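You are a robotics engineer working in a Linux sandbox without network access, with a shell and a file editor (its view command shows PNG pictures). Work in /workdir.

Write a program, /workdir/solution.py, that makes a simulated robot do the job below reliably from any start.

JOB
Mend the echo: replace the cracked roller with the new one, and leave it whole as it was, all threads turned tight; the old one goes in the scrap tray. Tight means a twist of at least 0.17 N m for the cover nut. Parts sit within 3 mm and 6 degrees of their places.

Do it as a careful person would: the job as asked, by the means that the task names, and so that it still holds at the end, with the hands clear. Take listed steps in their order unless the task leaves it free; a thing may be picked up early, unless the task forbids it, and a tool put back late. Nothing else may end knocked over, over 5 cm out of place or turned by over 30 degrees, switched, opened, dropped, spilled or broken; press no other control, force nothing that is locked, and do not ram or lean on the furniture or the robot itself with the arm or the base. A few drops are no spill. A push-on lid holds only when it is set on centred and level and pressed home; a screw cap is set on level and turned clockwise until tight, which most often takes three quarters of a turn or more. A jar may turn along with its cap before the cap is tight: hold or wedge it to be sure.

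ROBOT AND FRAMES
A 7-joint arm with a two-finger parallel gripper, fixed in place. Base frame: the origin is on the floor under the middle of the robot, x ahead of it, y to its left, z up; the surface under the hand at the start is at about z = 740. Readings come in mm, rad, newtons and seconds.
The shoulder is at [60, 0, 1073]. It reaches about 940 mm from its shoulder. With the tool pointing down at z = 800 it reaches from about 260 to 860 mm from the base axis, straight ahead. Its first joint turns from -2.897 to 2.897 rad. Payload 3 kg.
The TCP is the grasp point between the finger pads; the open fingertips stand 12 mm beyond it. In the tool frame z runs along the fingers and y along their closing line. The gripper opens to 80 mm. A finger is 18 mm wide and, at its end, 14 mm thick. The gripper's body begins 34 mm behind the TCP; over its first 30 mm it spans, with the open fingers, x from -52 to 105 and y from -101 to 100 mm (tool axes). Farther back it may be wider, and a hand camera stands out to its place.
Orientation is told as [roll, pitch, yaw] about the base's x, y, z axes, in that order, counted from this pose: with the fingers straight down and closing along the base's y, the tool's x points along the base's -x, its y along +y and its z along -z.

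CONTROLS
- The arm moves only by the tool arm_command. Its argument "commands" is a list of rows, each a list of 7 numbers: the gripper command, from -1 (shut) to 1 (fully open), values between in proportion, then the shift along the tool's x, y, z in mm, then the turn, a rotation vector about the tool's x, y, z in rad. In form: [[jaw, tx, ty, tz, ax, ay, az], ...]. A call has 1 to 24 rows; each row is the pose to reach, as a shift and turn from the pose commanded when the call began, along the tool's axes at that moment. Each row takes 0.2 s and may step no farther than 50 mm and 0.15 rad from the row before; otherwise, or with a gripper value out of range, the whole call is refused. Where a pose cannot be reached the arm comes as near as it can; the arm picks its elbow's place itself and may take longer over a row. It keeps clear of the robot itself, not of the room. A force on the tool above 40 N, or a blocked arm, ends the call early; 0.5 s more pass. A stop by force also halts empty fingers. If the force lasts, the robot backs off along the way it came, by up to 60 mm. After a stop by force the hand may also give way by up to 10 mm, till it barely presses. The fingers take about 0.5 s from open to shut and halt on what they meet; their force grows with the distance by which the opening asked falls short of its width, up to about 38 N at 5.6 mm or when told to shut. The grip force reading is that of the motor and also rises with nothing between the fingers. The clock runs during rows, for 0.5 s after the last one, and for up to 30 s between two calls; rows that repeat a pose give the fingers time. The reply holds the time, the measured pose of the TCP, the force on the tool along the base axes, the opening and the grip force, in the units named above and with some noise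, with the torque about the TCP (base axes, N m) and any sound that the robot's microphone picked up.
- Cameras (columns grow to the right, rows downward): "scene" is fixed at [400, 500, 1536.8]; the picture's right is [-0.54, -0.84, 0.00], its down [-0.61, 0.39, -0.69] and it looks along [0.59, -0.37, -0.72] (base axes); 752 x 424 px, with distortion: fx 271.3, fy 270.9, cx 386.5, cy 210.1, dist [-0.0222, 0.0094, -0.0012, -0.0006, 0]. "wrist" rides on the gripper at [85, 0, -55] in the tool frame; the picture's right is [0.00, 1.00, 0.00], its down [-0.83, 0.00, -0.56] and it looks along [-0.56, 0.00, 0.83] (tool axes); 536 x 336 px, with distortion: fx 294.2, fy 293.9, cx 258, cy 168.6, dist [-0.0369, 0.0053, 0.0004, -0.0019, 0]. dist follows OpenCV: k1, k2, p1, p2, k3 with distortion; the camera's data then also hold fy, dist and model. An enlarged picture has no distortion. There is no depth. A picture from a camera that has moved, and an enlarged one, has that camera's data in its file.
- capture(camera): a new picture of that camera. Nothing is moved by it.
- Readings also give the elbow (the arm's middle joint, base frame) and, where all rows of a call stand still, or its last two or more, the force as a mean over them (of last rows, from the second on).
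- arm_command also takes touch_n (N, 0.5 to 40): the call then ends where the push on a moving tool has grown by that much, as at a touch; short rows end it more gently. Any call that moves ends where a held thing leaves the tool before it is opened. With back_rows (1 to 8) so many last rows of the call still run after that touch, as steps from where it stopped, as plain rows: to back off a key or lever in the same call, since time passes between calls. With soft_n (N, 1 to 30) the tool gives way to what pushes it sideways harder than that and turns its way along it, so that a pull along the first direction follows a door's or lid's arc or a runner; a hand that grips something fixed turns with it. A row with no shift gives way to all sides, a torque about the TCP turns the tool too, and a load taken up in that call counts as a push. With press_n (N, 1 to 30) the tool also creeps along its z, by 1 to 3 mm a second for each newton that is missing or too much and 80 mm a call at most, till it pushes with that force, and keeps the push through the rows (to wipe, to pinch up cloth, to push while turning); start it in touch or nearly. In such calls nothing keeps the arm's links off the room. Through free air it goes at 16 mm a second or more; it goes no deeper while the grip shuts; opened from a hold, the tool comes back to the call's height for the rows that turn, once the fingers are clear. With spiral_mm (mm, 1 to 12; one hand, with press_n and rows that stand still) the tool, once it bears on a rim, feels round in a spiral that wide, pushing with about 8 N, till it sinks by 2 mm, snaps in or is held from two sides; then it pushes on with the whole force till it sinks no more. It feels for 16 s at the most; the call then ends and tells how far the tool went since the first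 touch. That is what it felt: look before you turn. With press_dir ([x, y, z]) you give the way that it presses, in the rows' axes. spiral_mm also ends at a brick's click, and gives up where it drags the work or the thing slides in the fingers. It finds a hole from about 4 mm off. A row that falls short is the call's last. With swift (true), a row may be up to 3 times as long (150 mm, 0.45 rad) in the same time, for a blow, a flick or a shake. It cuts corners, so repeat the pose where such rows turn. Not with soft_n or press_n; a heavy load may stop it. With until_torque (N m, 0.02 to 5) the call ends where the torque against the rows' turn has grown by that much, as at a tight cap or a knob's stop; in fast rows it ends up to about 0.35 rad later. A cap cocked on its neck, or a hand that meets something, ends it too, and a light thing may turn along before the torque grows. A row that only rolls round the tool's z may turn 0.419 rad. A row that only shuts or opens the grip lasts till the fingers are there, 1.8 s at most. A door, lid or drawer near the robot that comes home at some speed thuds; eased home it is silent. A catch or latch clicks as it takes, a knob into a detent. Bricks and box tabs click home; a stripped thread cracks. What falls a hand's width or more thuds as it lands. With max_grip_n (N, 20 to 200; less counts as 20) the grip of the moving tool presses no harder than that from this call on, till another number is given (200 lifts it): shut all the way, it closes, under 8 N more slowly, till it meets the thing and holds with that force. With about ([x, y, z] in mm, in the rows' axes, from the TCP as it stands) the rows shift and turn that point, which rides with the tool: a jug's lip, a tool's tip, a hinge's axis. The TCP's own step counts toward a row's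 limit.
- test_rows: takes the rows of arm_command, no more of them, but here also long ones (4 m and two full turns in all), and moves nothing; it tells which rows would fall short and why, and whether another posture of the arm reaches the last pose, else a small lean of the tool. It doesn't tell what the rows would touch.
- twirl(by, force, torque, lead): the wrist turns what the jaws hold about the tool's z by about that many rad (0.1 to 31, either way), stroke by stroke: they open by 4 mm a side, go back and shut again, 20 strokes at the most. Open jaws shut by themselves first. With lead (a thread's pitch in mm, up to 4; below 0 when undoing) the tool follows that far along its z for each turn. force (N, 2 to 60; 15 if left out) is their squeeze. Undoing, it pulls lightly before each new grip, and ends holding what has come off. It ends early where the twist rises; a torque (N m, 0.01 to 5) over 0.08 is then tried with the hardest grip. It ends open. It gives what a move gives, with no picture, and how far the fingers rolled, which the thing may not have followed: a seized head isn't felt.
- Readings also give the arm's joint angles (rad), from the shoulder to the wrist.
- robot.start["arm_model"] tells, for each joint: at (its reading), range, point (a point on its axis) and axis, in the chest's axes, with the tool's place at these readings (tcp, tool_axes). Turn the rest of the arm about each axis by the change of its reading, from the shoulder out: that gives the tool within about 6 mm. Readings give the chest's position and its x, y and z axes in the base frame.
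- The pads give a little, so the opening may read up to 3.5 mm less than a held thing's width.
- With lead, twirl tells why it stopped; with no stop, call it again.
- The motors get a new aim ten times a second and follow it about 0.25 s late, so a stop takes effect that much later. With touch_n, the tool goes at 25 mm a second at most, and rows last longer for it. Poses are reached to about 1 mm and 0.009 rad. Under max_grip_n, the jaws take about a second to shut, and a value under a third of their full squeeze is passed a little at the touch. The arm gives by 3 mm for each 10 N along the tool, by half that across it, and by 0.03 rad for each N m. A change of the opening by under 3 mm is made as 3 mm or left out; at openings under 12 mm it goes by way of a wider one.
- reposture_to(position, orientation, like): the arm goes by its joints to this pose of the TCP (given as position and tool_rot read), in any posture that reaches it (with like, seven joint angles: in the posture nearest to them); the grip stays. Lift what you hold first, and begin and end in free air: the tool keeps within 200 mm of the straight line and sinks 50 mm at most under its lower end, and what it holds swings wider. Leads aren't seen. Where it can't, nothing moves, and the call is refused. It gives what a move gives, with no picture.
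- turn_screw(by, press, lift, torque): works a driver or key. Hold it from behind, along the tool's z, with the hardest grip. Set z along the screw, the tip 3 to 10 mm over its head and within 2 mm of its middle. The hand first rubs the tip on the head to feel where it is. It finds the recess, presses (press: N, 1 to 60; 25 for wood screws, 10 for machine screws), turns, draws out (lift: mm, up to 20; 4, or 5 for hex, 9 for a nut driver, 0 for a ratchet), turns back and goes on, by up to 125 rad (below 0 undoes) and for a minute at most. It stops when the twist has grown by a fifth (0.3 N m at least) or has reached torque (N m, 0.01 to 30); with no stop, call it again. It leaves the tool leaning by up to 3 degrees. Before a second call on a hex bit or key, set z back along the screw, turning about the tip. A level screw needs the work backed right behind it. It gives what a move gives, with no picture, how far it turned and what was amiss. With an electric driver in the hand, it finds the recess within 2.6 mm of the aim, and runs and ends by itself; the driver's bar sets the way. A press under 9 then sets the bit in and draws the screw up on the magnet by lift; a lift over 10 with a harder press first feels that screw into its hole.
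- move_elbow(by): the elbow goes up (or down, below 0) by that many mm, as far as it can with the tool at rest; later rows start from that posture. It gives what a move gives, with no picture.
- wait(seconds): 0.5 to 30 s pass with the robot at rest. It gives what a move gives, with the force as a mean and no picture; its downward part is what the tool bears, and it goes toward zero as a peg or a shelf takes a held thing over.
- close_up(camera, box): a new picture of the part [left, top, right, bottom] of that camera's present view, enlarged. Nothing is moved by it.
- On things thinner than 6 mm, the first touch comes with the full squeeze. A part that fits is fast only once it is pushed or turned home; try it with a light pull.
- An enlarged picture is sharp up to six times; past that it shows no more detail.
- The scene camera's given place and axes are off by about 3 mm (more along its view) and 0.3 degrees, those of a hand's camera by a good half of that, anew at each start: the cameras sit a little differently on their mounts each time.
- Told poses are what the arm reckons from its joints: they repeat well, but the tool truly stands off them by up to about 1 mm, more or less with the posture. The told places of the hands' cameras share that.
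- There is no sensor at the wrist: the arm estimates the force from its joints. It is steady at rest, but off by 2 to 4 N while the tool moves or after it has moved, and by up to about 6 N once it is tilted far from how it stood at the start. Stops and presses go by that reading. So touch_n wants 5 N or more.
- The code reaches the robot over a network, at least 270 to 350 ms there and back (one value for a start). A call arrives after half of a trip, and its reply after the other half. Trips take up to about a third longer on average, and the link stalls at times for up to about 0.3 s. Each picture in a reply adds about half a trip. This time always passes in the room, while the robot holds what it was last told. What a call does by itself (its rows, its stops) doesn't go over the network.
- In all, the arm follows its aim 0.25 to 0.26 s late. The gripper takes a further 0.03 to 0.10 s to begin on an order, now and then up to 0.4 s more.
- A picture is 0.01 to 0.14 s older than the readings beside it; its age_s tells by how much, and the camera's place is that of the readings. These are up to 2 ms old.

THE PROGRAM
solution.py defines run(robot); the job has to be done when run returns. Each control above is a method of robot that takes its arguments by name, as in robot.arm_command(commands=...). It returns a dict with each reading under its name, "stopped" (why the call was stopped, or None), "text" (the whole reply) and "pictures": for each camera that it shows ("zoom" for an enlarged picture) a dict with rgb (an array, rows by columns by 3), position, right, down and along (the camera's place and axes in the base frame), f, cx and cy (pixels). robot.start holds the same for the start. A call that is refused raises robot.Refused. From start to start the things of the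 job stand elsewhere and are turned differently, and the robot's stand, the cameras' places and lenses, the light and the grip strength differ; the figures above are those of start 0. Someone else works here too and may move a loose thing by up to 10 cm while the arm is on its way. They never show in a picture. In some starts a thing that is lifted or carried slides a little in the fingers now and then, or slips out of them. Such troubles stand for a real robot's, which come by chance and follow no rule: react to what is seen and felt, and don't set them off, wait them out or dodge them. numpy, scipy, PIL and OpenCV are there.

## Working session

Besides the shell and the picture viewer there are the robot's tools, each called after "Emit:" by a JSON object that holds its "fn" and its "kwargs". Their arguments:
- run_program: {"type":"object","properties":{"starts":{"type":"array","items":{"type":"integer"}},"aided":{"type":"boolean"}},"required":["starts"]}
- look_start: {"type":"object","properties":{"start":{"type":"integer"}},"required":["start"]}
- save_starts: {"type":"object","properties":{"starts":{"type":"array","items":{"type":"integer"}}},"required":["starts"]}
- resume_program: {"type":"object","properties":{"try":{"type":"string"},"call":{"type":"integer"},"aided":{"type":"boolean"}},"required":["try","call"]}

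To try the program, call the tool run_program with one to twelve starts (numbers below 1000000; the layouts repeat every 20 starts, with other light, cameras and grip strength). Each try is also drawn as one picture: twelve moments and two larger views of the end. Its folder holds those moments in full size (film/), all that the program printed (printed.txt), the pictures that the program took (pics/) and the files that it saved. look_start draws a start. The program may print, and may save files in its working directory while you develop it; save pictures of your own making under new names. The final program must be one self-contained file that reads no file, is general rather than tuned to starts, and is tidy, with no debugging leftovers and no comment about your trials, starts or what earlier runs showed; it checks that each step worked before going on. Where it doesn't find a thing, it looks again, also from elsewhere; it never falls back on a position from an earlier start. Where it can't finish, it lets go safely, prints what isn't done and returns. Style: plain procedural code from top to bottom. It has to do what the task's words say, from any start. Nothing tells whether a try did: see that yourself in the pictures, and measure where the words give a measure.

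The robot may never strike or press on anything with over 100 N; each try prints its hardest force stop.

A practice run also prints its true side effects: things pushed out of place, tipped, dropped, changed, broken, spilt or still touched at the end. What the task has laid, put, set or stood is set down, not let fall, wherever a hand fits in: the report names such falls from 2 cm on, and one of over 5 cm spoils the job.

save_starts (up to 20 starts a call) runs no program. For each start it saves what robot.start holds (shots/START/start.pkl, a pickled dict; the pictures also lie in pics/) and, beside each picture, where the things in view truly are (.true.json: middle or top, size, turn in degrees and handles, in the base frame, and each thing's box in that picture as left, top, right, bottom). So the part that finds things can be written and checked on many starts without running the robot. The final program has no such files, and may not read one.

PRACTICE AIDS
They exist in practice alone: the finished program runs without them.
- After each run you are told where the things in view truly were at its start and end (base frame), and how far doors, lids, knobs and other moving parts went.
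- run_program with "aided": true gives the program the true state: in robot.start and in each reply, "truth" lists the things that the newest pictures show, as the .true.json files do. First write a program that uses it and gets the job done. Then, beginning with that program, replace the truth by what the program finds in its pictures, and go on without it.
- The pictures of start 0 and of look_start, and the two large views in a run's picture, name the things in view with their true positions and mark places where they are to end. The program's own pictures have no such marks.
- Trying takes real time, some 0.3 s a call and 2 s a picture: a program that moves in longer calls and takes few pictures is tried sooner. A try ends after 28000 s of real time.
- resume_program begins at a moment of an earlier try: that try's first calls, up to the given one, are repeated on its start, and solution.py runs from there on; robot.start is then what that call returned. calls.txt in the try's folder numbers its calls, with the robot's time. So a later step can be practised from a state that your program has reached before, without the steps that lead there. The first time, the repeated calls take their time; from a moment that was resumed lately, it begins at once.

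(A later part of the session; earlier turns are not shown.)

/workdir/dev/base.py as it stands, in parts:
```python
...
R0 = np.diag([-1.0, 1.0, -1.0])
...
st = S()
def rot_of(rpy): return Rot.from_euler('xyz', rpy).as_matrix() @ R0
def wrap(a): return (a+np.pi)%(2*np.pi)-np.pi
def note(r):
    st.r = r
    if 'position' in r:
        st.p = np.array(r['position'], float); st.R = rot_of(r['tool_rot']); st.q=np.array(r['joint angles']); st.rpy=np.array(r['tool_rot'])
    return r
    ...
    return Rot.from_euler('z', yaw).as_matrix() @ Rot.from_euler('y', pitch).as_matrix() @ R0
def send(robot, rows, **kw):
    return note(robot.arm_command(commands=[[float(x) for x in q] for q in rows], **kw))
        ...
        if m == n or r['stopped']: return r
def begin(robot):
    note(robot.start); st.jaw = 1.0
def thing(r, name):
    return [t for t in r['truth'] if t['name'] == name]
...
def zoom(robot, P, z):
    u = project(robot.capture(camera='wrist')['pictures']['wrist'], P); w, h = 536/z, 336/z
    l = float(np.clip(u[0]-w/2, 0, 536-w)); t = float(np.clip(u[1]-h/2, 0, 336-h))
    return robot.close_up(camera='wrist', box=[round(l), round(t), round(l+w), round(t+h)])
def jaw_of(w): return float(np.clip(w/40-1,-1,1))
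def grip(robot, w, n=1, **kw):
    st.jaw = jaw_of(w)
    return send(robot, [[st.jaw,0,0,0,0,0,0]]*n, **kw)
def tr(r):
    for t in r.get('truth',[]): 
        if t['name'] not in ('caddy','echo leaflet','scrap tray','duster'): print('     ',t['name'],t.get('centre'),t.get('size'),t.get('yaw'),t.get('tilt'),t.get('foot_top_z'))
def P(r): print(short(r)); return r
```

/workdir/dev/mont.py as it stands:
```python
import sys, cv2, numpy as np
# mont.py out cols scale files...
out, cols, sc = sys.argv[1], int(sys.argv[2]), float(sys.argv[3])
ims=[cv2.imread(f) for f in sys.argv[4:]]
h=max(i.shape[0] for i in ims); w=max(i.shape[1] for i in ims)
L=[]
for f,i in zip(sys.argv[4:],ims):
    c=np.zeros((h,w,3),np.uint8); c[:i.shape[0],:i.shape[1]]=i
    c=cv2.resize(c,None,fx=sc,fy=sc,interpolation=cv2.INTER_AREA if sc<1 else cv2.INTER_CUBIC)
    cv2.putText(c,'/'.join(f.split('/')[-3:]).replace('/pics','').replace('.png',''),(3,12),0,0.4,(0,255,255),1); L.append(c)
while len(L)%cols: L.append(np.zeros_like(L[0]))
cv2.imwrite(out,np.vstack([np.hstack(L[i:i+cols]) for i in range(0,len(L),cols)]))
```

```bash
cd /workdir; cut -c1-200 runs/005_start8/printed.txt | sed 's/M=.*q=/q=/'
```

```text
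target [643. 380. 926.] 0.4014257279586957
t=3.5 p=[643.0, 380.2, 925.6] rot=[0.0, 0.002, 0.403] F=[0.2, -0.5, 1.0] q=[0.32, 0.63, 0.32, 1.58, -0.22, 0.97, 0.3] stop=None
t=4.5 p=[643.9, 379.3, 926.7] rot=[0.001, -0.001, 0.401] F=[0.0, 0.1, 0.4] q=[0.32, 0.62, 0.32, 1.58, -0.22, 0.97, 0.3] stop=None
t=5.6 p=[643.0, 380.5, 925.2] rot=[0.001, -0.001, 0.401] F=[0.6, -0.1, 0.5] q=[0.32, 0.63, 0.32, 1.58, -0.22, 0.97, 0.3] stop=None
t=6.6 p=[642.7, 379.5, 926.6] rot=[0.001, -0.001, 0.401] F=[0.4, 0.1, 0.2] q=[0.32, 0.62, 0.32, 1.58, -0.22, 0.97, 0.3] stop=None
target [673. 400. 896.] 0.4014257279586957
t=7.8 p=[672.6, 399.7, 895.9] rot=[-0.005, 0.003, 0.402] F=[0.0, 0.3, 0.3] q=[0.36, 0.78, 0.29, 1.38, -0.25, 1.01, 0.3] stop=None
t=8.9 p=[673.1, 400.6, 895.5] rot=[0.004, -0.003, 0.402] F=[0.0, 0.3, 0.1] q=[0.36, 0.78, 0.3, 1.39, -0.24, 1.0, 0.3] stop=None
t=9.9 p=[672.9, 399.7, 896.5] rot=[0.002, -0.002, 0.402] F=[0.1, 0.7, -0.2] q=[0.36, 0.78, 0.3, 1.39, -0.24, 1.0, 0.3] stop=None
t=10.9 p=[673.2, 400.0, 895.3] rot=[-0.005, 0.004, 0.402] F=[-0.4, 0.8, 0.7] q=[0.36, 0.79, 0.29, 1.38, -0.25, 1.01, 0.3] stop=None
target [673. 400. 876.] 0.4014257279586957
t=12.0 p=[672.9, 400.6, 877.6] rot=[0.002, -0.003, 0.401] F=[-0.4, 0.7, 1.1] q=[0.36, 0.81, 0.29, 1.39, -0.25, 0.97, 0.3] stop=None
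t=13.0 p=[673.5, 399.1, 875.7] rot=[0.002, -0.002, 0.401] F=[-0.9, 1.0, 0.5] q=[0.36, 0.81, 0.29, 1.39, -0.25, 0.97, 0.3] stop=None
t=14.1 p=[672.9, 400.3, 875.5] rot=[-0.005, 0.004, 0.402] F=[-0.3, 1.0, 0.4] q=[0.37, 0.82, 0.28, 1.39, -0.26, 0.98, 0.31] stop=None
t=15.1 p=[673.0, 400.1, 875.6] rot=[0.002, -0.002, 0.402] F=[-0.5, 0.6, 0.4] q=[0.36, 0.81, 0.29, 1.4, -0.25, 0.97, 0.3] stop=None
small steps
t=16.1 p=[672.9, 400.1, 875.5] rot=[0.002, -0.002, 0.402] F=[-0.4, 0.6, 0.4] q=[0.36, 0.81, 0.29, 1.39, -0.25, 0.97, 0.3] stop=None
t=17.2 p=[672.9, 400.1, 875.6] rot=[0.002, -0.002, 0.402] F=[-0.4, 0.6, 0.4] q=[0.36, 0.81, 0.29, 1.39, -0.25, 0.97, 0.3] stop=None
t=18.2 p=[671.1, 399.6, 875.6] rot=[0.002, -0.002, 0.402] F=[0.1, 0.8, 0.6] q=[0.36, 0.81, 0.29, 1.4, -0.25, 0.96, 0.3] stop=None
t=19.2 p=[671.6, 400.1, 876.2] rot=[0.002, -0.002, 0.402] F=[-0.2, 0.7, 0.1] q=[0.36, 0.81, 0.29, 1.4, -0.25, 0.97, 0.3] stop=None
t=20.3 p=[671.6, 400.1, 876.2] rot=[0.002, -0.002, 0.402] F=[-0.2, 0.7, 0.1] q=[0.36, 0.81, 0.29, 1.4, -0.25, 0.97, 0.3] stop=None
t=21.3 p=[671.6, 400.1, 876.2] rot=[0.002, -0.002, 0.402] F=[-0.2, 0.7, 0.0] q=[0.36, 0.81, 0.29, 1.4, -0.25, 0.97, 0.3] stop=None
t=22.3 p=[670.9, 399.3, 875.9] rot=[0.002, -0.002, 0.402] F=[0.2, 1.0, 0.0] q=[0.36, 0.8, 0.29, 1.41, -0.25, 0.96, 0.3] stop=None
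t=23.4 p=[670.9, 399.4, 875.9] rot=[0.002, -0.002, 0.402] F=[0.3, 1.0, 0.1] q=[0.36, 0.8, 0.29, 1.41, -0.25, 0.96, 0.3] stop=None
t=24.4 p=[670.9, 399.4, 875.9] rot=[0.002, -0.002, 0.402] F=[0.3, 1.0, 0.2] q=[0.36, 0.8, 0.29, 1.41, -0.25, 0.96, 0.3] stop=None
t=25.4 p=[670.9, 399.4, 875.9] rot=[0.002, -0.002, 0.402] F=[0.3, 1.0, 0.2] q=[0.36, 0.8, 0.29, 1.41, -0.25, 0.96, 0.3] stop=None
t=26.5 p=[670.9, 399.4, 875.9] rot=[0.002, -0.002, 0.402] F=[0.3, 0.9, 0.2] q=[0.36, 0.8, 0.29, 1.41, -0.25, 0.96, 0.3] stop=None
t=27.5 p=[672.0, 399.1, 875.8] rot=[0.002, -0.002, 0.402] F=[0.0, 0.8, 0.0] q=[0.36, 0.81, 0.29, 1.4, -0.25, 0.96, 0.3] stop=None
t=28.6 p=[672.0, 400.3, 875.9] rot=[0.002, -0.002, 0.402] F=[-0.1, 0.8, -0.3] q=[0.36, 0.81, 0.29, 1.4, -0.25, 0.97, 0.3] stop=None
t=29.6 p=[672.0, 400.3, 875.9] rot=[0.002, -0.002, 0.402] F=[-0.2, 0.8, -0.3] q=[0.36, 0.81, 0.29, 1.4, -0.25, 0.97, 0.3] stop=None
t=30.6 p=[672.0, 400.2, 875.9] rot=[0.002, -0.002, 0.402] F=[-0.1, 0.8, -0.3] q=[0.36, 0.81, 0.29, 1.4, -0.25, 0.97, 0.3] stop=None
t=31.7 p=[672.9, 399.9, 875.7] rot=[0.002, -0.002, 0.402] F=[-0.6, 1.1, -0.5] q=[0.36, 0.81, 0.29, 1.39, -0.25, 0.97, 0.3] stop=None
t=33.1 p=[672.8, 399.9, 875.8] rot=[0.002, -0.002, 0.402] F=[-0.6, 1.1, -0.4] q=[0.36, 0.81, 0.29, 1.39, -0.25, 0.97, 0.3] stop=None mean force=[-0.54, 1.11, -0.44]
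t=34.5 p=[672.8, 399.9, 875.8] rot=[0.002, -0.002, 0.402] F=[-0.6, 1.1, -0.4] q=[0.36, 0.81, 0.29, 1.39, -0.25, 0.97, 0.3] stop=None mean force=[-0.54, 1.11, -0.42]
t=36.0 p=[672.8, 399.9, 875.8] rot=[0.002, -0.002, 0.402] F=[-0.5, 1.1, -0.4] q=[0.36, 0.81, 0.29, 1.39, -0.25, 0.97, 0.3] stop=None mean force=[-0.54, 1.1, -0.4]
down steps
t=37.0 p=[673.1, 399.9, 873.3] rot=[0.002, -0.002, 0.402] F=[-0.5, 0.9, 0.1] q=[0.36, 0.82, 0.29, 1.39, -0.25, 0.96, 0.3] stop=None
t=38.0 p=[672.9, 399.7, 869.9] rot=[0.002, -0.002, 0.402] F=[-0.5, 1.0, 0.7] q=[0.36, 0.82, 0.28, 1.39, -0.25, 0.96, 0.3] stop=None
t=39.1 p=[673.1, 399.9, 867.0] rot=[0.002, -0.002, 0.402] F=[-0.6, 0.6, 1.0] q=[0.36, 0.83, 0.28, 1.39, -0.25, 0.96, 0.3] stop=None
t=40.1 p=[672.9, 399.8, 863.8] rot=[0.002, -0.002, 0.402] F=[-0.8, 0.5, 0.9] q=[0.37, 0.83, 0.28, 1.39, -0.25, 0.95, 0.3] stop=None
```

```bash
cd /workdir; python3 - <<'EOF'
s=open('dev/base.py').read()
a=s.index('def send('); b=s.index('def begin(')
s=s[:a]+'''def sync():
    st.cp = st.p.copy(); st.cR = st.R.copy()
def rpy_of(R): return Rot.from_matrix(R @ R0.T).as_euler('xyz')
def send(robot, rows, **kw):
    r = note(robot.arm_command(commands=[[float(x) for x in q] for q in rows], **kw))
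    st.cp = st.cp + st.cR @ np.array(rows[-1][1:4]); st.cR = st.cR @ Rot.from_rotvec(rows[-1][4:7]).as_matrix()
    if r['stopped'] or 'press_n' in kw or 'soft_n' in kw: sync()
    return r
def twirl(robot, **kw):
    r = note(robot.twirl(**kw)); sync(); st.jaw = -1 if st.r['grasp_force']>3 else jaw_of(r['gripper_width']); return r
def move(robot, p, yaw=None, pitch=0.0, jaw=None, step=40, astep=0.14, hold=0, **kw):
    if jaw is not None: st.jaw = jaw
    p = np.array(p, float)
    if yaw is None: yaw = rpy_of(st.cR)[2]
    for _ in range(5):
        rpy = rpy_of(st.cR)
        daz = wrap(np.arctan2(p[1],p[0]-60)-np.arctan2(st.p[1],st.p[0]-60))
        dy = min((wrap(yaw-rpy[2])+k*2*np.pi for k in (-1,0,1)), key=lambda d: abs(st.q[6]+daz-d+0.785))
        if abs(wrap(yaw-rpy[2]))<0.2: dy = wrap(yaw-rpy[2])
        drpy = np.array([-rpy[0], pitch-rpy[1], dy])
        d = st.cR.T @ (p - st.cp)
        n = int(max(1, np.ceil(np.linalg.norm(d)/step), np.ceil(np.linalg.norm(drpy)/astep)))
        m = min(n, 24-hold, max(1,int(n*2.8/max(abs(dy),1e-6))))
        rows = [[st.jaw, *(d*i/n), *Rot.from_matrix(st.cR.T @ rot_of(rpy+drpy*i/n)).as_rotvec()] for i in range(1, m+1)]
        if m == n: rows += [rows[-1]]*hold
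        r = send(robot, rows, **kw)
        if m == n or r['stopped']: return r
'''+s[b:]
s=s.replace("note(robot.start); st.jaw = 1.0","note(robot.start); sync(); st.jaw = -1 if robot.start['grasp_force']>3 else jaw_of(robot.start['gripper_width'])")
open('dev/base.py','w').write(s)
EOF
cat dev/base.py > solution.py; cat >> solution.py <<'EOF'
def run(robot):
    begin(robot)
    e = thing(robot.start,'head cover')[0]
    c = np.array(e['centre']); yaw = np.radians(e['yaw'])
    ex = np.array([np.cos(yaw), np.sin(yaw),0]); ey = np.array([-np.sin(yaw), np.cos(yaw),0]); ez=np.array([0,0,1.])
    Y = yaw+np.pi/2
    for k,n in enumerate(thing(robot.start,'cover nut')):
        p = np.array(n['centre']); p[2] = 851
        P(move(robot, p+[0,0,50], Y, jaw=jaw_of(44)))
        P(move(robot, p, Y, touch_n=8))
        P(grip(robot, 0, max_grip_n=20))
        for i in range(4):
            r = P(twirl(robot, by=-31, force=20, lead=-0.8))
            tr(robot.capture(camera='wrist'))
            if r['gripper_width']<26: break
        st.jaw=-1
        P(move(robot, st.p+[0,0,40], touch_n=10))
        P(move(robot, st.cp, Y))
        zoom(robot, p+[0,0,-10], 3)
        q = c - 130*ey + (-100 if k==0 else -30)*ex; q[2]=900
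        P(move(robot, q, Y))
        P(move(robot, q*[1,1,0]+[0,0,775], Y))
        P(move(robot, q*[1,1,0]+[0,0,750], Y, touch_n=6))
        P(grip(robot, 44))
        P(move(robot, st.p+[0,0,60]))
        tr(robot.capture(camera='wrist'))
        P(move(robot, q))
    P(move(robot, c+[0,0,80], yaw, jaw=1))
    robot.capture(camera='wrist')
    P(move(robot, c+[0,0,6], yaw, touch_n=8))
    P(grip(robot, 0, max_grip_n=20))
    robot.capture(camera='wrist')
    P(move(robot, c+[0,0,40], yaw, touch_n=10))
    tr(robot.capture(camera='wrist'))
    P(move(robot, c+[0,0,70], yaw))
    tr(robot.capture(camera='scene'))
EOF
```

```text
(no output)
```

Emit:
{"fn": "run_program", "kwargs": {"starts": [8], "aided": true}}

```text
start 8: the program ran to its end; ended at 415 s after 51 calls; force stops 0; side effects: te cover is still touched; picture: runs/006_start8/film.png
truly, at the start (base frame, mm): tape echo middle [661.0, 388.0, 794.0], turned -67.0 degrees; new roller middle [471.0, 246.0, 747.0], turned 109.0 degrees; head cover middle [643.0, 380.0, 826.0], turned -67.0 degrees; cover nut middle [604.0, 470.0, 844.0], turned -67.0 degrees; cover nut middle [682.0, 290.0, 844.0], turned -67.0 degrees; cracked roller middle [657.0, 347.0, 811.0], turned -67.0 degrees; scrap tray top [785.0, 184.0, 744.0], turned 16.0 degrees
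truly, at the end (base frame, mm): tape echo middle [661.0, 388.0, 794.0], turned -67.0 degrees; new roller middle [471.0, 246.0, 747.0], turned 109.0 degrees; head cover middle [642.0, 381.0, 891.0], turned -67.0 degrees; roller cap middle [657.0, 347.0, 825.0], turned -67.0 degrees; cover nut middle [485.0, 422.0, 747.0], turned 98.0 degrees; cover nut middle [512.0, 358.0, 747.0], turned 98.0 degrees; cracked roller middle [657.0, 347.0, 811.0], turned -67.0 degrees; scrap tray top [785.0, 184.0, 744.0], turned 16.0 degrees; echo leaflet middle [876.0, 533.0, 873.0], turned -44.0 degrees; scrap tray middle [785.0, 184.0, 753.0], turned 16.0 degrees; caddy middle [328.0, 540.0, 766.0], turned -45.0 degrees
0.04, -0.1] w=43.7 g=0.1 q=[0.5, 0.5, 0.17, 2.12, -0.15, 0.55, 0.37] stop=None
      tape echo [661.0, 388.0, 794.0] [240.0, 171.0, 107.0] -67.0 0 [740.0, 847.0]
      new roller [471.0, 246.0, 747.0] [31.0, 31.0, 14.0] 109.0 0 [740.0, 754.0]
      head cover [643.0, 380.0, 826.0] [220.0, 50.0, 20.0] -67.0 0 [816.0, 836.0]
      cover nut [485.0, 422.0, 747.0] [24.0, 24.0, 15.0] 98.0 0 [740.0, 755.0]
      cover nut [512.0, 358.0, 747.0] [24.0, 24.0, 15.0] 98.0 0 [740.0, 755.0]
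t=399.8 p=[510.7, 357.2, 900.2] rot=[0.0, 0.005, 0.4] F=[-0.8, 0.3, -0.4] M=[0.03, -0.08, -0.09] w=43.7 g=0.1 q=[0.47, 0.32, 0.2, 2.12, -0.1, 0.71, 0.34] stop=None
t=403.0 p=[642.1, 379.7, 905.9] rot=[-0.003, -0.002, -1.178] F=[-0.8, -0.5, 0.4] M=[-0.04, -0.06, -0.07] w=80.0 g=0.0 q=[0.65, 0.63, -0.08, 1.6, 0.06, 0.92, 1.72] stop=None
t=407.3 p=[642.4, 379.0, 831.7] rot=[-0.002, -0.002, -1.175] F=[0.2, 0.3, 1.1] M=[0.01, 0.01, 0.2] w=80.0 g=0.0 q=[0.64, 0.75, -0.08, 1.6, 0.07, 0.8, 1.71] stop=None
t=409.9 p=[642.3, 379.0, 831.6] rot=[0.0, -0.002, -1.175] F=[0.2, 0.2, 1.0] M=[-0.01, 0.04, 0.2] w=49.9 g=18.8 q=[0.64, 0.75, -0.08, 1.6, 0.07, 0.8, 1.71] stop=None mean force=[0.3, 0.22, 0.99]
t=412.7 p=[642.7, 378.7, 865.5] rot=[-0.002, -0.002, -1.175] F=[-0.6, 0.9, -1.1] M=[-0.13, -0.14, -0.13] w=49.5 g=19.0 q=[0.64, 0.69, -0.08, 1.6, 0.07, 0.85, 1.71] stop=None
      tape echo [661.0, 388.0, 794.0] [240.0, 171.0, 107.0] -67.0 0 [740.0, 847.0]
      new roller [471.0, 246.0, 747.0] [31.0, 31.0, 14.0] 109.0 0 [740.0, 754.0]
      head cover [643.0, 380.0, 860.0] [220.0, 50.0, 20.0] -67.0 0 [851.0, 870.0]
      cover nut [485.0, 422.0, 747.0] [24.0, 24.0, 15.0] 98.0 0 [740.0, 755.0]
      cover nut [512.0, 358.0, 747.0] [24.0, 24.0, 15.0] 98.0 0 [740.0, 755.0]
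t=414.2 p=[642.0, 379.1, 895.8] rot=[-0.002, -0.002, -1.175] F=[-0.1, 0.8, -0.8] M=[-0.05, -0.05, 0.08] w=49.5 g=18.8 q=[0.65, 0.64, -0.08, 1.6, 0.06, 0.9, 1.72] stop=None
      tape echo [661.0, 388.0, 794.0] [240.0, 171.0, 107.0] -67.0 0 [740.0, 847.0]
      new roller [471.0, 246.0, 747.0] [31.0, 31.0, 14.0] 109.0 0 [740.0, 754.0]
      head cover [642.0, 381.0, 891.0] [220.0, 50.0, 20.0] -67.0 0 [881.0, 901.0]
      roller cap [657.0, 347.0, 825.0] [18.0, 18.0, 12.0] -67.0 0 [819.0, 831.0]
      cover nut [485.0, 422.0, 747.0] [24.0, 24.0, 15.0] 98.0 0 [740.0, 755.0]
      cover nut [512.0, 358.0, 747.0] [24.0, 24.0, 15.0] 98.0 0 [740.0, 755.0]
      cracked roller [657.0, 347.0, 811.0] [31.0, 31.0, 14.0] -67.0 0 [804.0, 818.0]
```

```bash
cd /workdir; grep -v -E "tape echo|new roller" runs/006_start8/printed.txt | cut -c1-330 ; ls runs/006_start8/pics/*.png | xargs -n1 basename | tr '\n' ' '
```

```text
t=3.9 p=[604.4, 469.7, 900.8] rot=[-0.002, 0.004, 0.399] F=[-0.8, -0.1, 0.4] M=[-0.03, -0.07, -0.04] w=44.1 g=0.1 q=[0.44, 0.74, 0.35, 1.46, -0.28, 0.99, 0.46] stop=None
t=6.7 p=[604.4, 469.5, 851.1] rot=[-0.002, 0.002, 0.399] F=[0.4, -0.8, 1.8] M=[0.15, 0.01, 0.16] w=44.1 g=0.0 q=[0.46, 0.82, 0.33, 1.46, -0.3, 0.91, 0.48] stop=None
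t=8.8 p=[604.2, 469.8, 851.4] rot=[-0.002, 0.002, 0.399] F=[0.2, 0.0, 1.9] M=[0.15, -0.03, 0.18] w=23.4 g=18.5 q=[0.46, 0.82, 0.33, 1.46, -0.3, 0.91, 0.48] stop=None mean force=[0.24, -0.52, 1.83]
t=73.8 p=[603.8, 470.3, 853.4] rot=[0.009, 0.002, -1.862] F=[-0.8, 0.6, 0.2] M=[-0.03, -0.08, 0.06] w=37.4 g=0.0 q=[0.14, 0.97, 0.78, 1.44, -0.74, 1.03, -3.34] stop=None mean force=[-0.8, 0.65, 0.22] fingers rolled=-16.581 strokes=6
      head cover [643.0, 380.0, 826.0] [220.0, 50.0, 20.0] -67.0 0 [816.0, 836.0]
      cover nut [604.0, 470.0, 846.0] [24.0, 24.0, 15.0] 162.0 0 [838.0, 853.0]
      cover nut [682.0, 291.0, 844.0] [24.0, 24.0, 15.0] -67.0 0 [836.0, 851.0]
      caddy leaflet [561.0, 872.0, 873.0] [420.0, 193.0, 265.0] -45.0 0 [740.0, 1005.0]
t=148.1 p=[603.7, 469.9, 855.1] rot=[0.011, 0.014, -1.86] F=[-0.4, -0.2, 0.1] M=[0.04, -0.02, -0.07] w=37.4 g=0.0 q=[0.15, 0.95, 0.75, 1.46, -0.72, 1.0, -3.35] stop=None mean force=[-0.4, -0.21, 0.08] fingers rolled=-15.708 strokes=6
      head cover [643.0, 380.0, 826.0] [220.0, 50.0, 20.0] -67.0 0 [816.0, 836.0]
      cover nut [604.0, 470.0, 848.0] [24.0, 24.0, 15.0] -22.0 0 [840.0, 855.0]
      cover nut [682.0, 291.0, 844.0] [24.0, 24.0, 15.0] -67.0 0 [836.0, 851.0]
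      caddy leaflet [561.0, 872.0, 873.0] [420.0, 193.0, 265.0] -45.0 0 [740.0, 1005.0]
t=180.0 p=[603.5, 469.7, 860.7] rot=[0.012, 0.023, -1.855] F=[-0.1, -0.8, -1.3] M=[0.15, -0.11, -0.07] w=22.6 g=18.3 q=[0.14, 0.94, 0.76, 1.47, -0.71, 1.0, -3.35] stop=it has come off its thread and is still held fingers rolled=-6.283 strokes=3
      head cover [643.0, 380.0, 826.0] [220.0, 50.0, 20.0] -67.0 0 [816.0, 836.0]
      cover nut [604.0, 470.0, 853.0] [24.0, 24.0, 15.0] -31.0 1 [846.0, 861.0]
      cover nut [682.0, 291.0, 844.0] [24.0, 24.0, 15.0] -67.0 0 [836.0, 851.0]
      caddy leaflet [561.0, 872.0, 873.0] [420.0, 193.0, 265.0] -45.0 0 [740.0, 1005.0]
t=183.1 p=[603.5, 469.6, 900.9] rot=[0.002, -0.002, -1.855] F=[-0.4, 0.1, -1.4] M=[0.1, -0.15, -0.08] w=22.6 g=17.8 q=[0.14, 0.89, 0.78, 1.44, -0.67, 1.09, -3.38] stop=None
t=190.5 p=[603.2, 470.0, 901.4] rot=[0.002, -0.001, 0.407] F=[-0.1, 0.4, 0.6] M=[-0.06, -0.09, -0.01] w=22.6 g=18.4 q=[0.62, 0.71, 0.12, 1.47, -0.09, 0.96, 0.35] stop=None
t=193.3 p=[483.6, 421.1, 900.3] rot=[0.002, 0.0, 0.4] F=[0.1, 0.3, -1.0] M=[0.17, -0.05, 0.06] w=22.6 g=18.6 q=[0.64, 0.38, 0.15, 2.04, -0.08, 0.73, 0.44] stop=None
t=195.1 p=[484.2, 421.0, 775.9] rot=[0.002, -0.002, 0.4] F=[1.0, 0.2, 0.0] M=[-0.05, 0.05, 0.12] w=22.6 g=18.1 q=[0.67, 0.63, 0.11, 2.01, -0.13, 0.5, 0.47] stop=None
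t=197.2 p=[485.0, 420.8, 754.9] rot=[0.002, -0.002, 0.4] F=[-0.3, 0.7, 0.3] M=[-0.04, -0.15, 0.01] w=22.6 g=18.4 q=[0.67, 0.68, 0.1, 1.99, -0.14, 0.47, 0.48] stop=stopped in row 1: the force on the tool changed by as much as was asked; the commanded pose now lies on the row's line, as far along as the tool got stopped in row 1=t
t=198.4 p=[484.0, 421.2, 755.0] rot=[0.002, -0.002, 0.4] F=[0.6, 1.2, -0.3] M=[-0.02, -0.02, 0.04] w=43.7 g=0.1 q=[0.67, 0.68, 0.1, 2.0, -0.14, 0.47, 0.48] stop=None mean force=[0.42, 1.11, -0.28]
t=199.6 p=[482.4, 421.5, 814.5] rot=[-0.005, 0.0, 0.403] F=[-0.3, 0.4, -0.7] M=[0.01, -0.07, 0.04] w=43.7 g=0.0 q=[0.66, 0.55, 0.12, 2.03, -0.12, 0.57, 0.47] stop=None
      head cover [643.0, 380.0, 826.0] [220.0, 50.0, 20.0] -67.0 0 [816.0, 836.0]
      cover nut [485.0, 422.0, 747.0] [24.0, 24.0, 15.0] 98.0 0 [740.0, 755.0]
      cover nut [682.0, 291.0, 844.0] [24.0, 24.0, 15.0] -67.0 0 [836.0, 851.0]
      caddy leaflet [561.0, 872.0, 873.0] [420.0, 193.0, 265.0] -45.0 0 [740.0, 1005.0]
t=201.6 p=[483.4, 421.8, 899.5] rot=[-0.005, 0.0, 0.401] F=[0.4, 0.8, -0.5] M=[0.03, -0.01, -0.01] w=43.7 g=0.1 q=[0.64, 0.38, 0.15, 2.04, -0.09, 0.74, 0.44] stop=None
t=203.8 p=[682.1, 290.7, 901.6] rot=[-0.002, 0.001, 0.403] F=[-0.2, -0.1, -0.7] M=[0.02, -0.01, 0.02] w=43.7 g=0.0 q=[0.38, 0.61, 0.07, 1.64, -0.05, 0.9, 0.07] stop=None
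t=206.7 p=[682.0, 291.0, 851.4] rot=[-0.002, 0.001, 0.403] F=[0.1, 0.1, 0.9] M=[0.06, -0.1, 0.18] w=43.7 g=0.0 q=[0.38, 0.69, 0.07, 1.64, -0.06, 0.81, 0.07] stop=None
t=208.7 p=[682.3, 290.1, 851.1] rot=[-0.002, 0.002, 0.401] F=[1.7, -1.8, 0.5] M=[0.05, -0.05, 0.14] w=23.4 g=16.2 q=[0.38, 0.69, 0.07, 1.65, -0.06, 0.81, 0.07] stop=None mean force=[0.62, -0.64, 0.78]
t=273.5 p=[681.5, 290.0, 853.6] rot=[0.014, -0.007, -2.034] F=[-0.4, 0.9, -0.8] M=[-0.01, -0.02, -0.07] w=37.4 g=0.1 q=[-0.16, 0.85, 0.74, 1.62, -0.7, 0.94, -3.42] stop=None mean force=[-0.32, 0.94, -0.8] fingers rolled=-16.406 strokes=6
      head cover [643.0, 380.0, 826.0] [220.0, 50.0, 20.0] -67.0 0 [816.0, 836.0]
      cover nut [485.0, 422.0, 747.0] [24.0, 24.0, 15.0] 98.0 0 [740.0, 755.0]
      cover nut [682.0, 291.0, 846.0] [24.0, 24.0, 15.0] 151.0 0 [838.0, 853.0]
t=348.0 p=[681.8, 290.8, 855.3] rot=[0.014, -0.002, -2.019] F=[0.4, 0.5, 0.5] M=[-0.06, -0.14, -0.07] w=36.7 g=0.1 q=[-0.17, 0.85, 0.74, 1.62, -0.7, 0.94, -3.44] stop=None mean force=[0.39, 0.45, 0.45] fingers rolled=-15.708 strokes=6
      head cover [643.0, 380.0, 826.0] [220.0, 50.0, 20.0] -67.0 0 [816.0, 836.0]
      cover nut [485.0, 422.0, 747.0] [24.0, 24.0, 15.0] 98.0 0 [740.0, 755.0]
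      cover nut [682.0, 291.0, 848.0] [24.0, 24.0, 15.0] -41.0 0 [840.0, 855.0]
t=378.7 p=[681.5, 290.5, 861.4] rot=[0.009, -0.002, -2.018] F=[-1.0, 0.7, -1.0] M=[-0.08, -0.08, -0.06] w=22.6 g=19.0 q=[-0.18, 0.85, 0.75, 1.62, -0.69, 0.96, -3.44] stop=it has come off its thread and is still held fingers rolled=-6.283 strokes=3
      head cover [643.0, 380.0, 826.0] [220.0, 50.0, 20.0] -67.0 0 [816.0, 836.0]
      cover nut [485.0, 422.0, 747.0] [24.0, 24.0, 15.0] 98.0 0 [740.0, 755.0]
      cover nut [682.0, 291.0, 854.0] [24.0, 24.0, 15.0] -41.0 1 [846.0, 861.0]
t=381.6 p=[681.6, 290.6, 901.4] rot=[0.0, -0.004, -2.018] F=[-0.5, 0.6, -0.9] M=[-0.15, -0.03, -0.09] w=22.6 g=18.9 q=[-0.2, 0.79, 0.79, 1.61, -0.64, 1.02, -3.47] stop=None
t=388.9 p=[681.5, 290.7, 901.5] rot=[0.002, -0.002, 0.406] F=[-0.9, 0.2, -0.3] M=[0.02, -0.09, 0.04] w=22.6 g=18.3 q=[0.32, 0.61, 0.13, 1.65, -0.09, 0.89, 0.09] stop=None
t=391.8 p=[511.5, 356.6, 900.1] rot=[0.002, -0.002, 0.406] F=[0.4, 0.0, 0.3] M=[0.05, 0.05, 0.05] w=22.6 g=18.6 q=[0.47, 0.32, 0.2, 2.13, -0.1, 0.7, 0.33] stop=None
t=393.4 p=[512.1, 357.3, 775.1] rot=[0.002, -0.004, 0.406] F=[-0.9, -0.3, 0.3] M=[0.08, -0.13, -0.01] w=22.6 g=18.0 q=[0.51, 0.6, 0.14, 2.09, -0.18, 0.46, 0.38] stop=None
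t=395.3 p=[512.5, 357.1, 757.4] rot=[0.002, -0.002, 0.408] F=[-0.6, 0.6, 0.0] M=[0.0, -0.03, 0.08] w=22.6 g=18.3 q=[0.52, 0.64, 0.13, 2.08, -0.19, 0.44, 0.39] stop=stopped in row 1: the force on the tool changed by as much as was asked; the commanded pose now lies on the row's line, as far along as the tool got stopped in row 1=
t=396.6 p=[511.4, 357.4, 757.3] rot=[0.002, -0.002, 0.406] F=[-0.3, 0.3, 0.1] M=[0.0, -0.03, 0.1] w=43.7 g=0.0 q=[0.52, 0.64, 0.13, 2.08, -0.19, 0.43, 0.39] stop=None mean force=[-0.4, 0.33, 0.12]
t=397.8 p=[510.6, 357.4, 817.4] rot=[0.0, 0.005, 0.4] F=[-1.3, 0.1, -0.9] M=[-0.06, -0.04, -0.1] w=43.7 g=0.1 q=[0.5, 0.5, 0.17, 2.12, -0.15, 0.55, 0.37] stop=None
      head cover [643.0, 380.0, 826.0] [220.0, 50.0, 20.0] -67.0 0 [816.0, 836.0]
      cover nut [485.0, 422.0, 747.0] [24.0, 24.0, 15.0] 98.0 0 [740.0, 755.0]
      cover nut [512.0, 358.0, 747.0] [24.0, 24.0, 15.0] 98.0 0 [740.0, 755.0]
t=399.8 p=[510.7, 357.2, 900.2] rot=[0.0, 0.005, 0.4] F=[-0.8, 0.3, -0.4] M=[0.03, -0.08, -0.09] w=43.7 g=0.1 q=[0.47, 0.32, 0.2, 2.12, -0.1, 0.71, 0.34] stop=None
t=403.0 p=[642.1, 379.7, 905.9] rot=[-0.003, -0.002, -1.178] F=[-0.8, -0.5, 0.4] M=[-0.04, -0.06, -0.07] w=80.0 g=0.0 q=[0.65, 0.63, -0.08, 1.6, 0.06, 0.92, 1.72] stop=None
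t=407.3 p=[642.4, 379.0, 831.7] rot=[-0.002, -0.002, -1.175] F=[0.2, 0.3, 1.1] M=[0.01, 0.01, 0.2] w=80.0 g=0.0 q=[0.64, 0.75, -0.08, 1.6, 0.07, 0.8, 1.71] stop=None
t=409.9 p=[642.3, 379.0, 831.6] rot=[0.0, -0.002, -1.175] F=[0.2, 0.2, 1.0] M=[-0.01, 0.04, 0.2] w=49.9 g=18.8 q=[0.64, 0.75, -0.08, 1.6, 0.07, 0.8, 1.71] stop=None mean force=[0.3, 0.22, 0.99]
t=412.7 p=[642.7, 378.7, 865.5] rot=[-0.002, -0.002, -1.175] F=[-0.6, 0.9, -1.1] M=[-0.13, -0.14, -0.13] w=49.5 g=19.0 q=[0.64, 0.69, -0.08, 1.6, 0.07, 0.85, 1.71] stop=None
      head cover [643.0, 380.0, 860.0] [220.0, 50.0, 20.0] -67.0 0 [851.0, 870.0]
      cover nut [485.0, 422.0, 747.0] [24.0, 24.0, 15.0] 98.0 0 [740.0, 755.0]
      cover nut [512.0, 358.0, 747.0] [24.0, 24.0, 15.0] 98.0 0 [740.0, 755.0]
t=414.2 p=[642.0, 379.1, 895.8] rot=[-0.002, -0.002, -1.175] F=[-0.1, 0.8, -0.8] M=[-0.05, -0.05, 0.08] w=49.5 g=18.8 q=[0.65, 0.64, -0.08, 1.6, 0.06, 0.9, 1.72] stop=None
      head cover [642.0, 381.0, 891.0] [220.0, 50.0, 20.0] -67.0 0 [881.0, 901.0]
      roller cap [657.0, 347.0, 825.0] [18.0, 18.0, 12.0] -67.0 0 [819.0, 831.0]
      cover nut [485.0, 422.0, 747.0] [24.0, 24.0, 15.0] 98.0 0 [740.0, 755.0]
      cover nut [512.0, 358.0, 747.0] [24.0, 24.0, 15.0] 98.0 0 [740.0, 755.0]
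      cracked roller [657.0, 347.0, 811.0] [31.0, 31.0, 14.0] -67.0 0 [804.0, 818.0]
000_scene.png 000_wrist.png 007_wrist.png 010_wrist.png 013_wrist.png 018_wrist.png 019_zoom.png 025_wrist.png 033_wrist.png 036_wrist.png 039_wrist.png 043_wrist.png 044_zoom.png 050_wrist.png 054_wrist.png 057_wrist.png 059_wrist.png 061_scene.png 
```

```bash
cd /workdir/runs/006_start8/pics; python3 ../../../dev/mont.py /workdir/pics/m.jpg 3 1 007_wrist.png 013_wrist.png 018_wrist.png 019_zoom.png 025_wrist.png 050_wrist.png 054_wrist.png 057_wrist.png 059_wrist.png; tail -3 ../calls.txt
```

```text
49 413.0 s capture
50 414.2 s arm_command
51 414.6 s capture
```

View /workdir/pics/m.jpg

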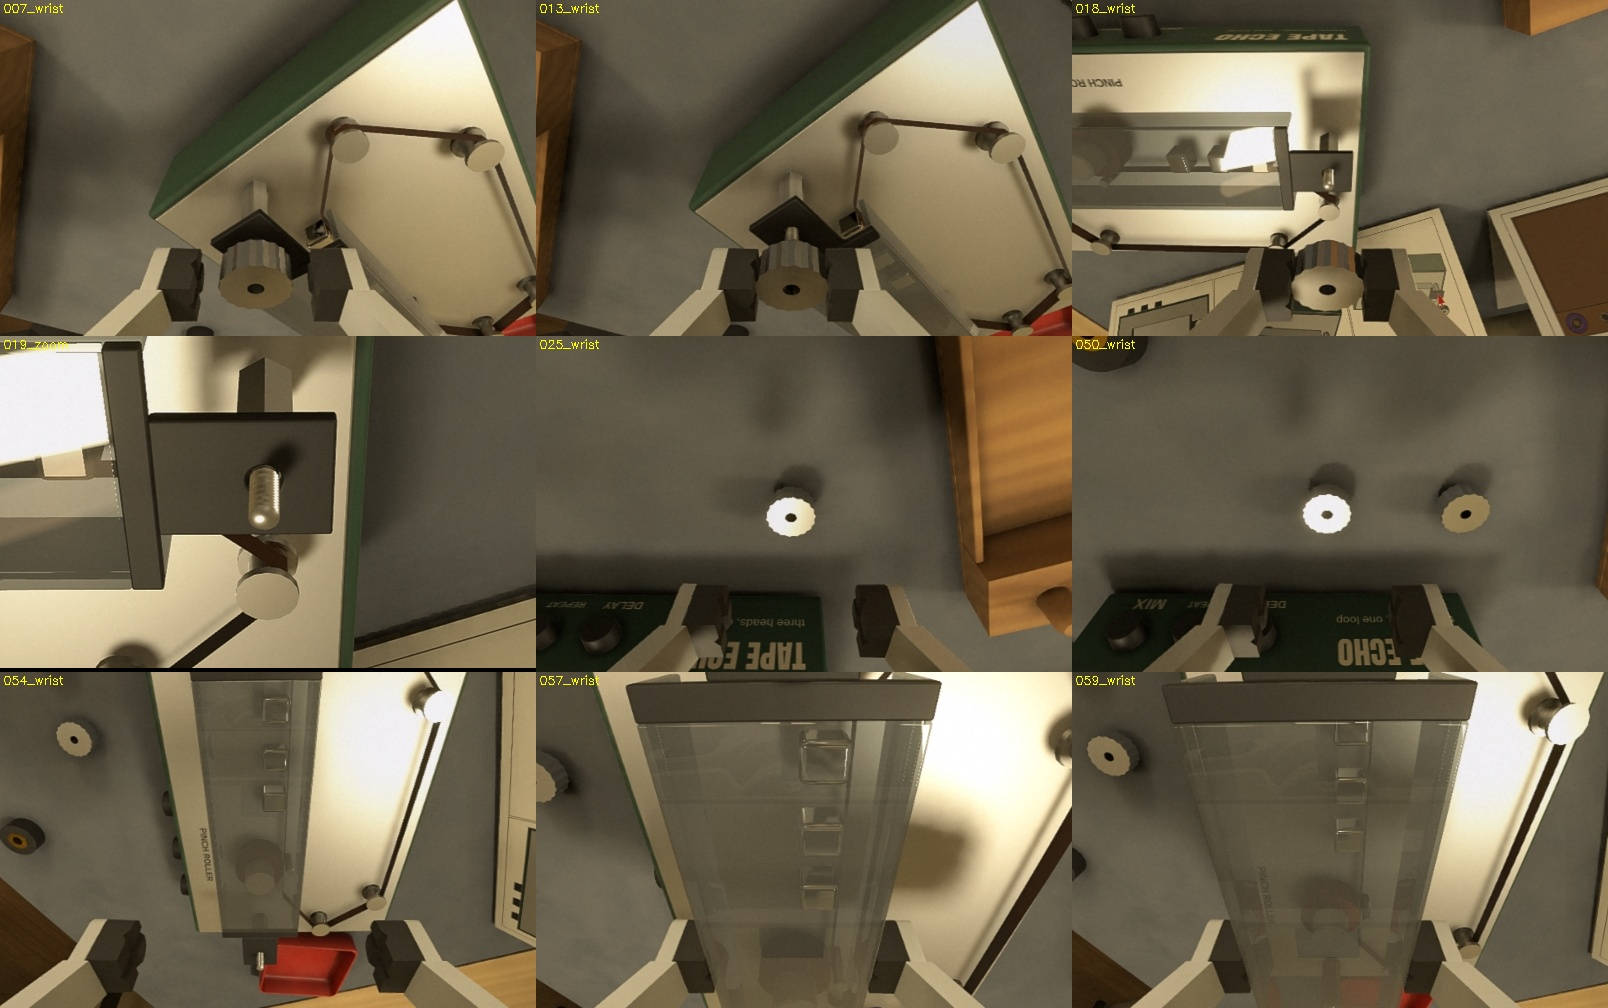

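```bash
cd /workdir; cat > dev/vis.py <<'EOF'
import numpy as np, cv2, pickle, json
def project(pic, P):
    d = np.asarray(P, float) - pic['position']
    z = d @ pic['along']; z = np.where(z>1, z, np.nan)
    x = d @ pic['right'] / z; y = d @ pic['down'] / z
    if 'dist' in pic:
        k1,k2,p1,p2,k3 = pic['dist']; r2 = x*x+y*y; s = 1+k1*r2+k2*r2*r2
        x, y = x*s+2*p1*x*y+p2*(r2+2*x*x), y*s+p1*(r2+2*y*y)+2*p2*x*y
    return np.stack([pic['f']*x+pic['cx'], pic.get('fy',pic['f'])*y+pic['cy']],-1)
def ortho(pic, c, yaw, w, h, res, z):
    ex = np.array([np.cos(yaw), np.sin(yaw),0]); ey = np.array([-np.sin(yaw), np.cos(yaw),0])
    u = (np.arange(int(w/res))+.5)*res-w/2; v = h/2-(np.arange(int(h/res))+.5)*res
    P = np.array([c[0],c[1],z]) + u[None,:,None]*ex + v[:,None,None]*ey
    m = np.nan_to_num(project(pic,P),nan=-10).astype(np.float32)
    return cv2.remap(pic['rgb'], m[...,0], m[...,1], cv2.INTER_LINEAR)
def load(f):
    f=f.replace('.png','')
    j=json.load(open(f+'.json'))
    p={k:(np.array(v) if isinstance(v,list) else v) for k,v in j.items()}
    p['rgb']=cv2.imread(f+'.png')[:,:,::-1].copy()
    return p
def grid(L, cols):
    L=list(L)
    while len(L)%cols: L.append(np.zeros_like(L[0]))
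    return np.vstack([np.hstack(L[i:i+cols]) for i in range(0,len(L),cols)])
EOF
python3 -c "
import sys; sys.path.insert(0,'dev')
from vis import *
L=[]
for s in range(20):
    d=pickle.load(open(f'shots/{s}/start.pkl','rb'))
    a = 0 if s==17 else -np.pi/4
    ex = np.array([np.cos(a), np.sin(a),0]); ey = np.array([-np.sin(a), np.cos(a),0])
    c=ex*130+ey*600
    o=ortho(d['pictures']['scene'],c,a,1000,800,2.5,740)[:,:,::-1].copy()
    def px(P): 
        q=np.array([P[0],P[1],0])-c; return (int(200+q@ex/2.5),int(160-q@ey/2.5))
    for t in json.load(open(f'shots/{s}/pics/000_scene.true.json'))['things']:
        if t['name'] in ('tape echo','new roller','scrap tray','caddy','echo leaflet'):
            p=np.array(t.get('centre',t.get('top'))); y=np.radians(t['yaw']); e1=np.array([np.cos(y),np.sin(y),0])*t['size'][0]/2; e2=np.array([-np.sin(y),np.cos(y),0])*t['size'][1]/2
            cv2.polylines(o,[np.array([px(p+i*e1+j*e2) for i,j in ((1,1),(1,-1),(-1,-1),(-1,1))])],True,(255,0,255),1)
    for r in (400,800): cv2.circle(o,px([60,0]),int(r/2.5),(255,255,0),1)
    cv2.putText(o,str(s),(5,20),0,0.7,(0,255,0),2)
    L.append(o)
cv2.imwrite('pics/m.jpg',grid(L,4))
"
```

```text
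(no output)
```

View /workdir/pics/m.jpg

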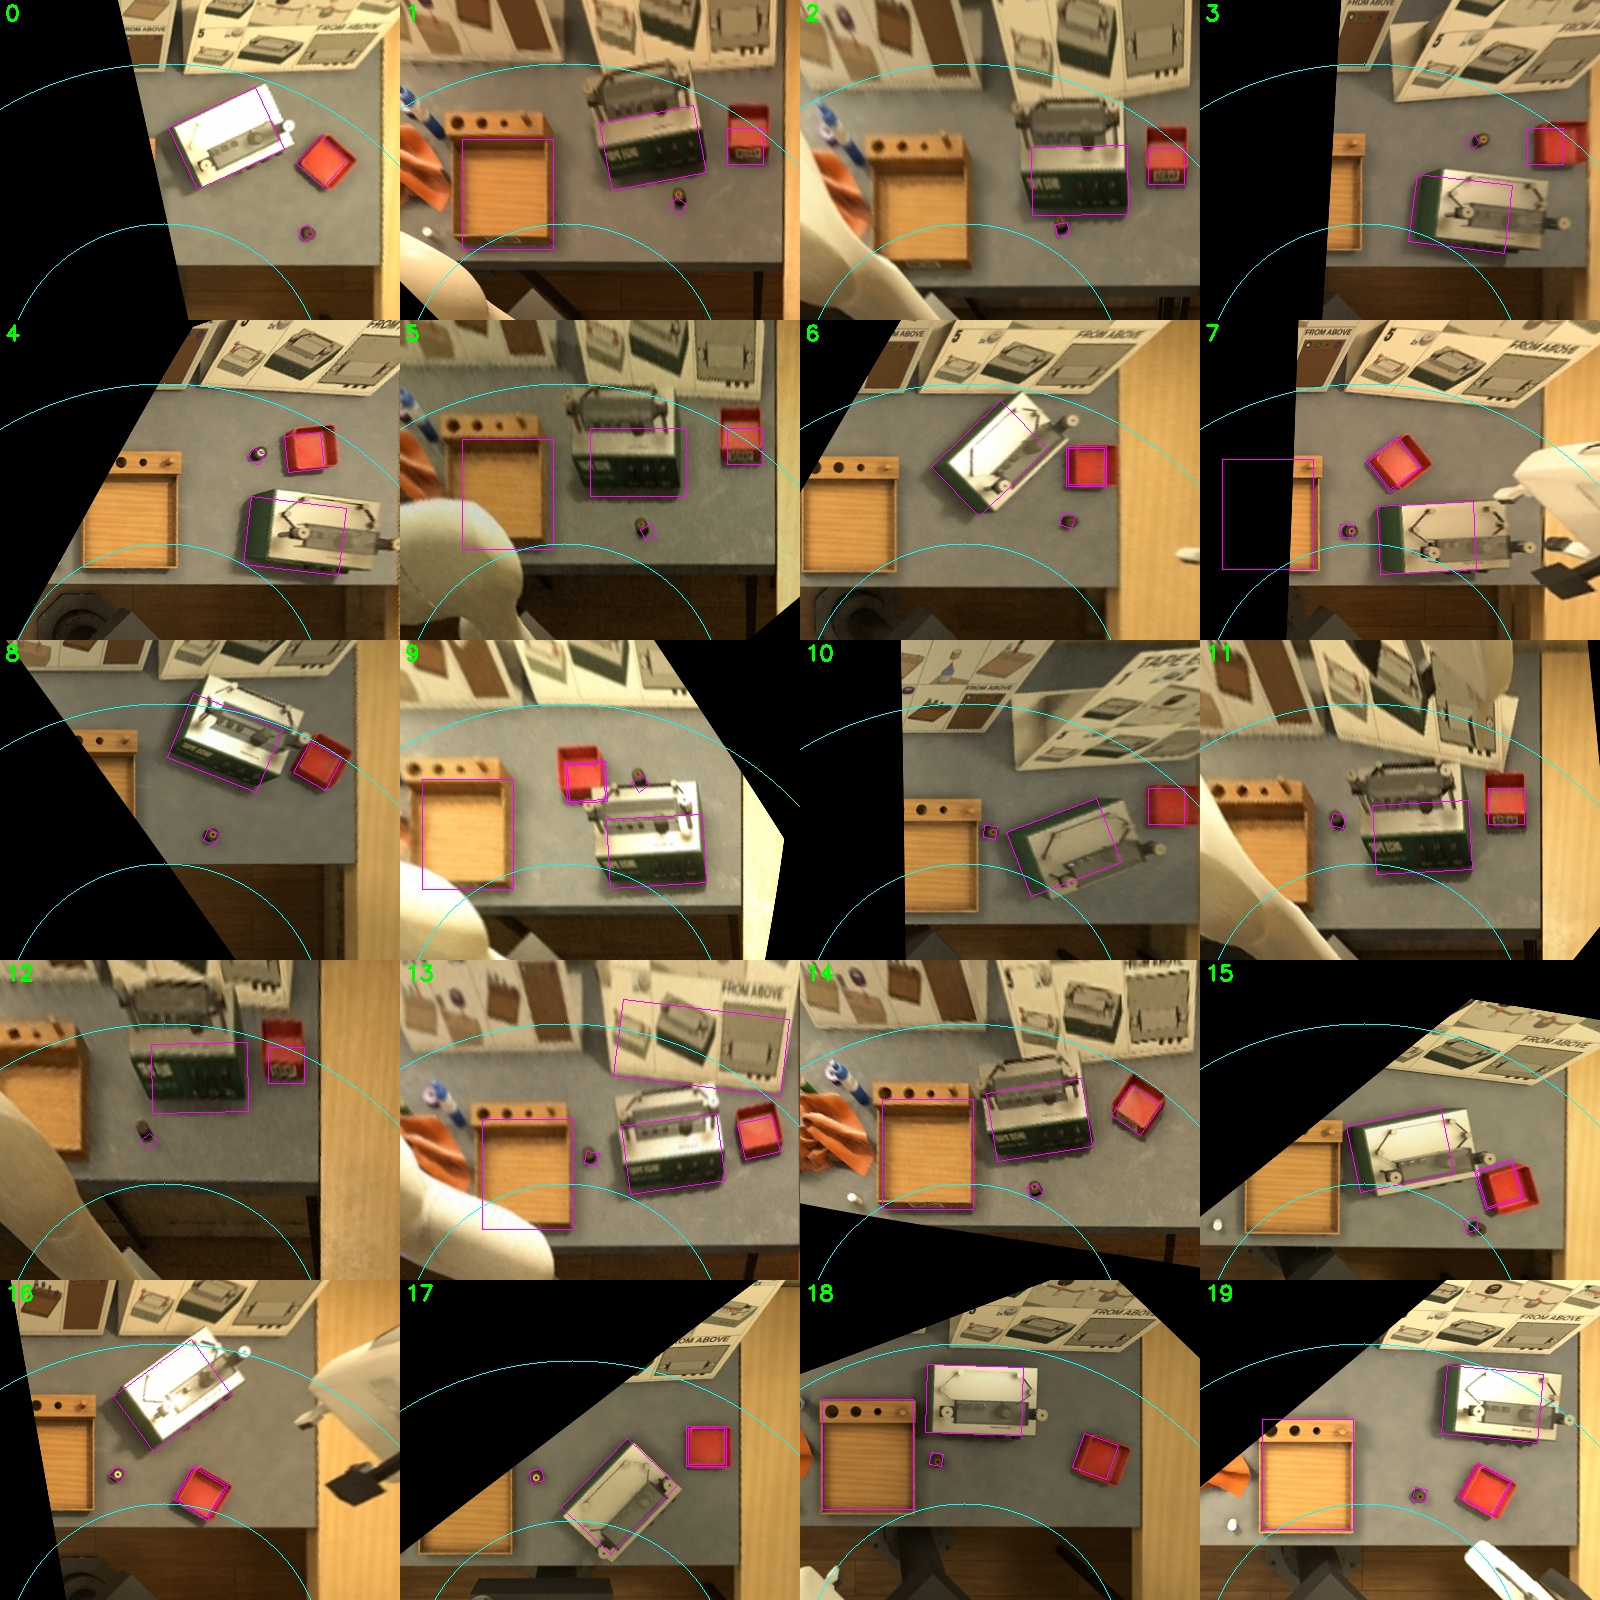

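```bash
cd /workdir; cat dev/base.py > solution.py; cat >> solution.py <<'EOF'
def run(robot):
    note(robot.wait(seconds=0.5)); sync(); st.jaw=-1
    c = np.array([642.6,380.2,826]); yaw = np.radians(-67)
    ex = np.array([np.cos(yaw), np.sin(yaw),0]); ey = np.array([-np.sin(yaw), np.cos(yaw),0]); ez=np.array([0,0,1.])
    Y = yaw+np.pi/2
    P(move(robot, [605,105,900], -np.pi/4))
    P(move(robot, [605,105,775], -np.pi/4))
    P(move(robot, [605,105,745], -np.pi/4, touch_n=6))
    P(grip(robot, 80))
    P(move(robot, [605,105,900], -np.pi/4))
    tr(robot.capture(camera='wrist'))
    s = c+36*ex
    P(move(robot, c+[0,0,120]+20*ey, Y, 0.59))
    robot.capture(camera='wrist')
    robot.close_up(camera='wrist', box=[100,60,268,165])
    robot.close_up(camera='wrist', box=[250,60,418,165])
    P(move(robot, s+[0,0,50], Y, jaw=jaw_of(36)))
    zoom(robot, s+[0,0,-5], 3)
    P(move(robot, s+[0,0,6.5], Y, touch_n=6))
    robot.capture(camera='wrist')
    P(grip(robot, 0, max_grip_n=200))
    P(send(robot, [[-1,0,0,0,0,0,-0.05*i] for i in range(1,7)]+[[-1,0,0,0,0,0,-0.3]]*2, until_torque=0.1))
    tr(robot.capture(camera='wrist'))
    for i in range(8):
        P(send(robot, [[-1,0,0,-1.5,0,0,0]]*3))
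    tr(robot.capture(camera='wrist'))
    P(move(robot, s+[0,0,50], Y))
    zoom(robot, s+[0,0,-5], 3)
    zoom(robot, st.p, 3)
EOF
```

```text
(no output)
```

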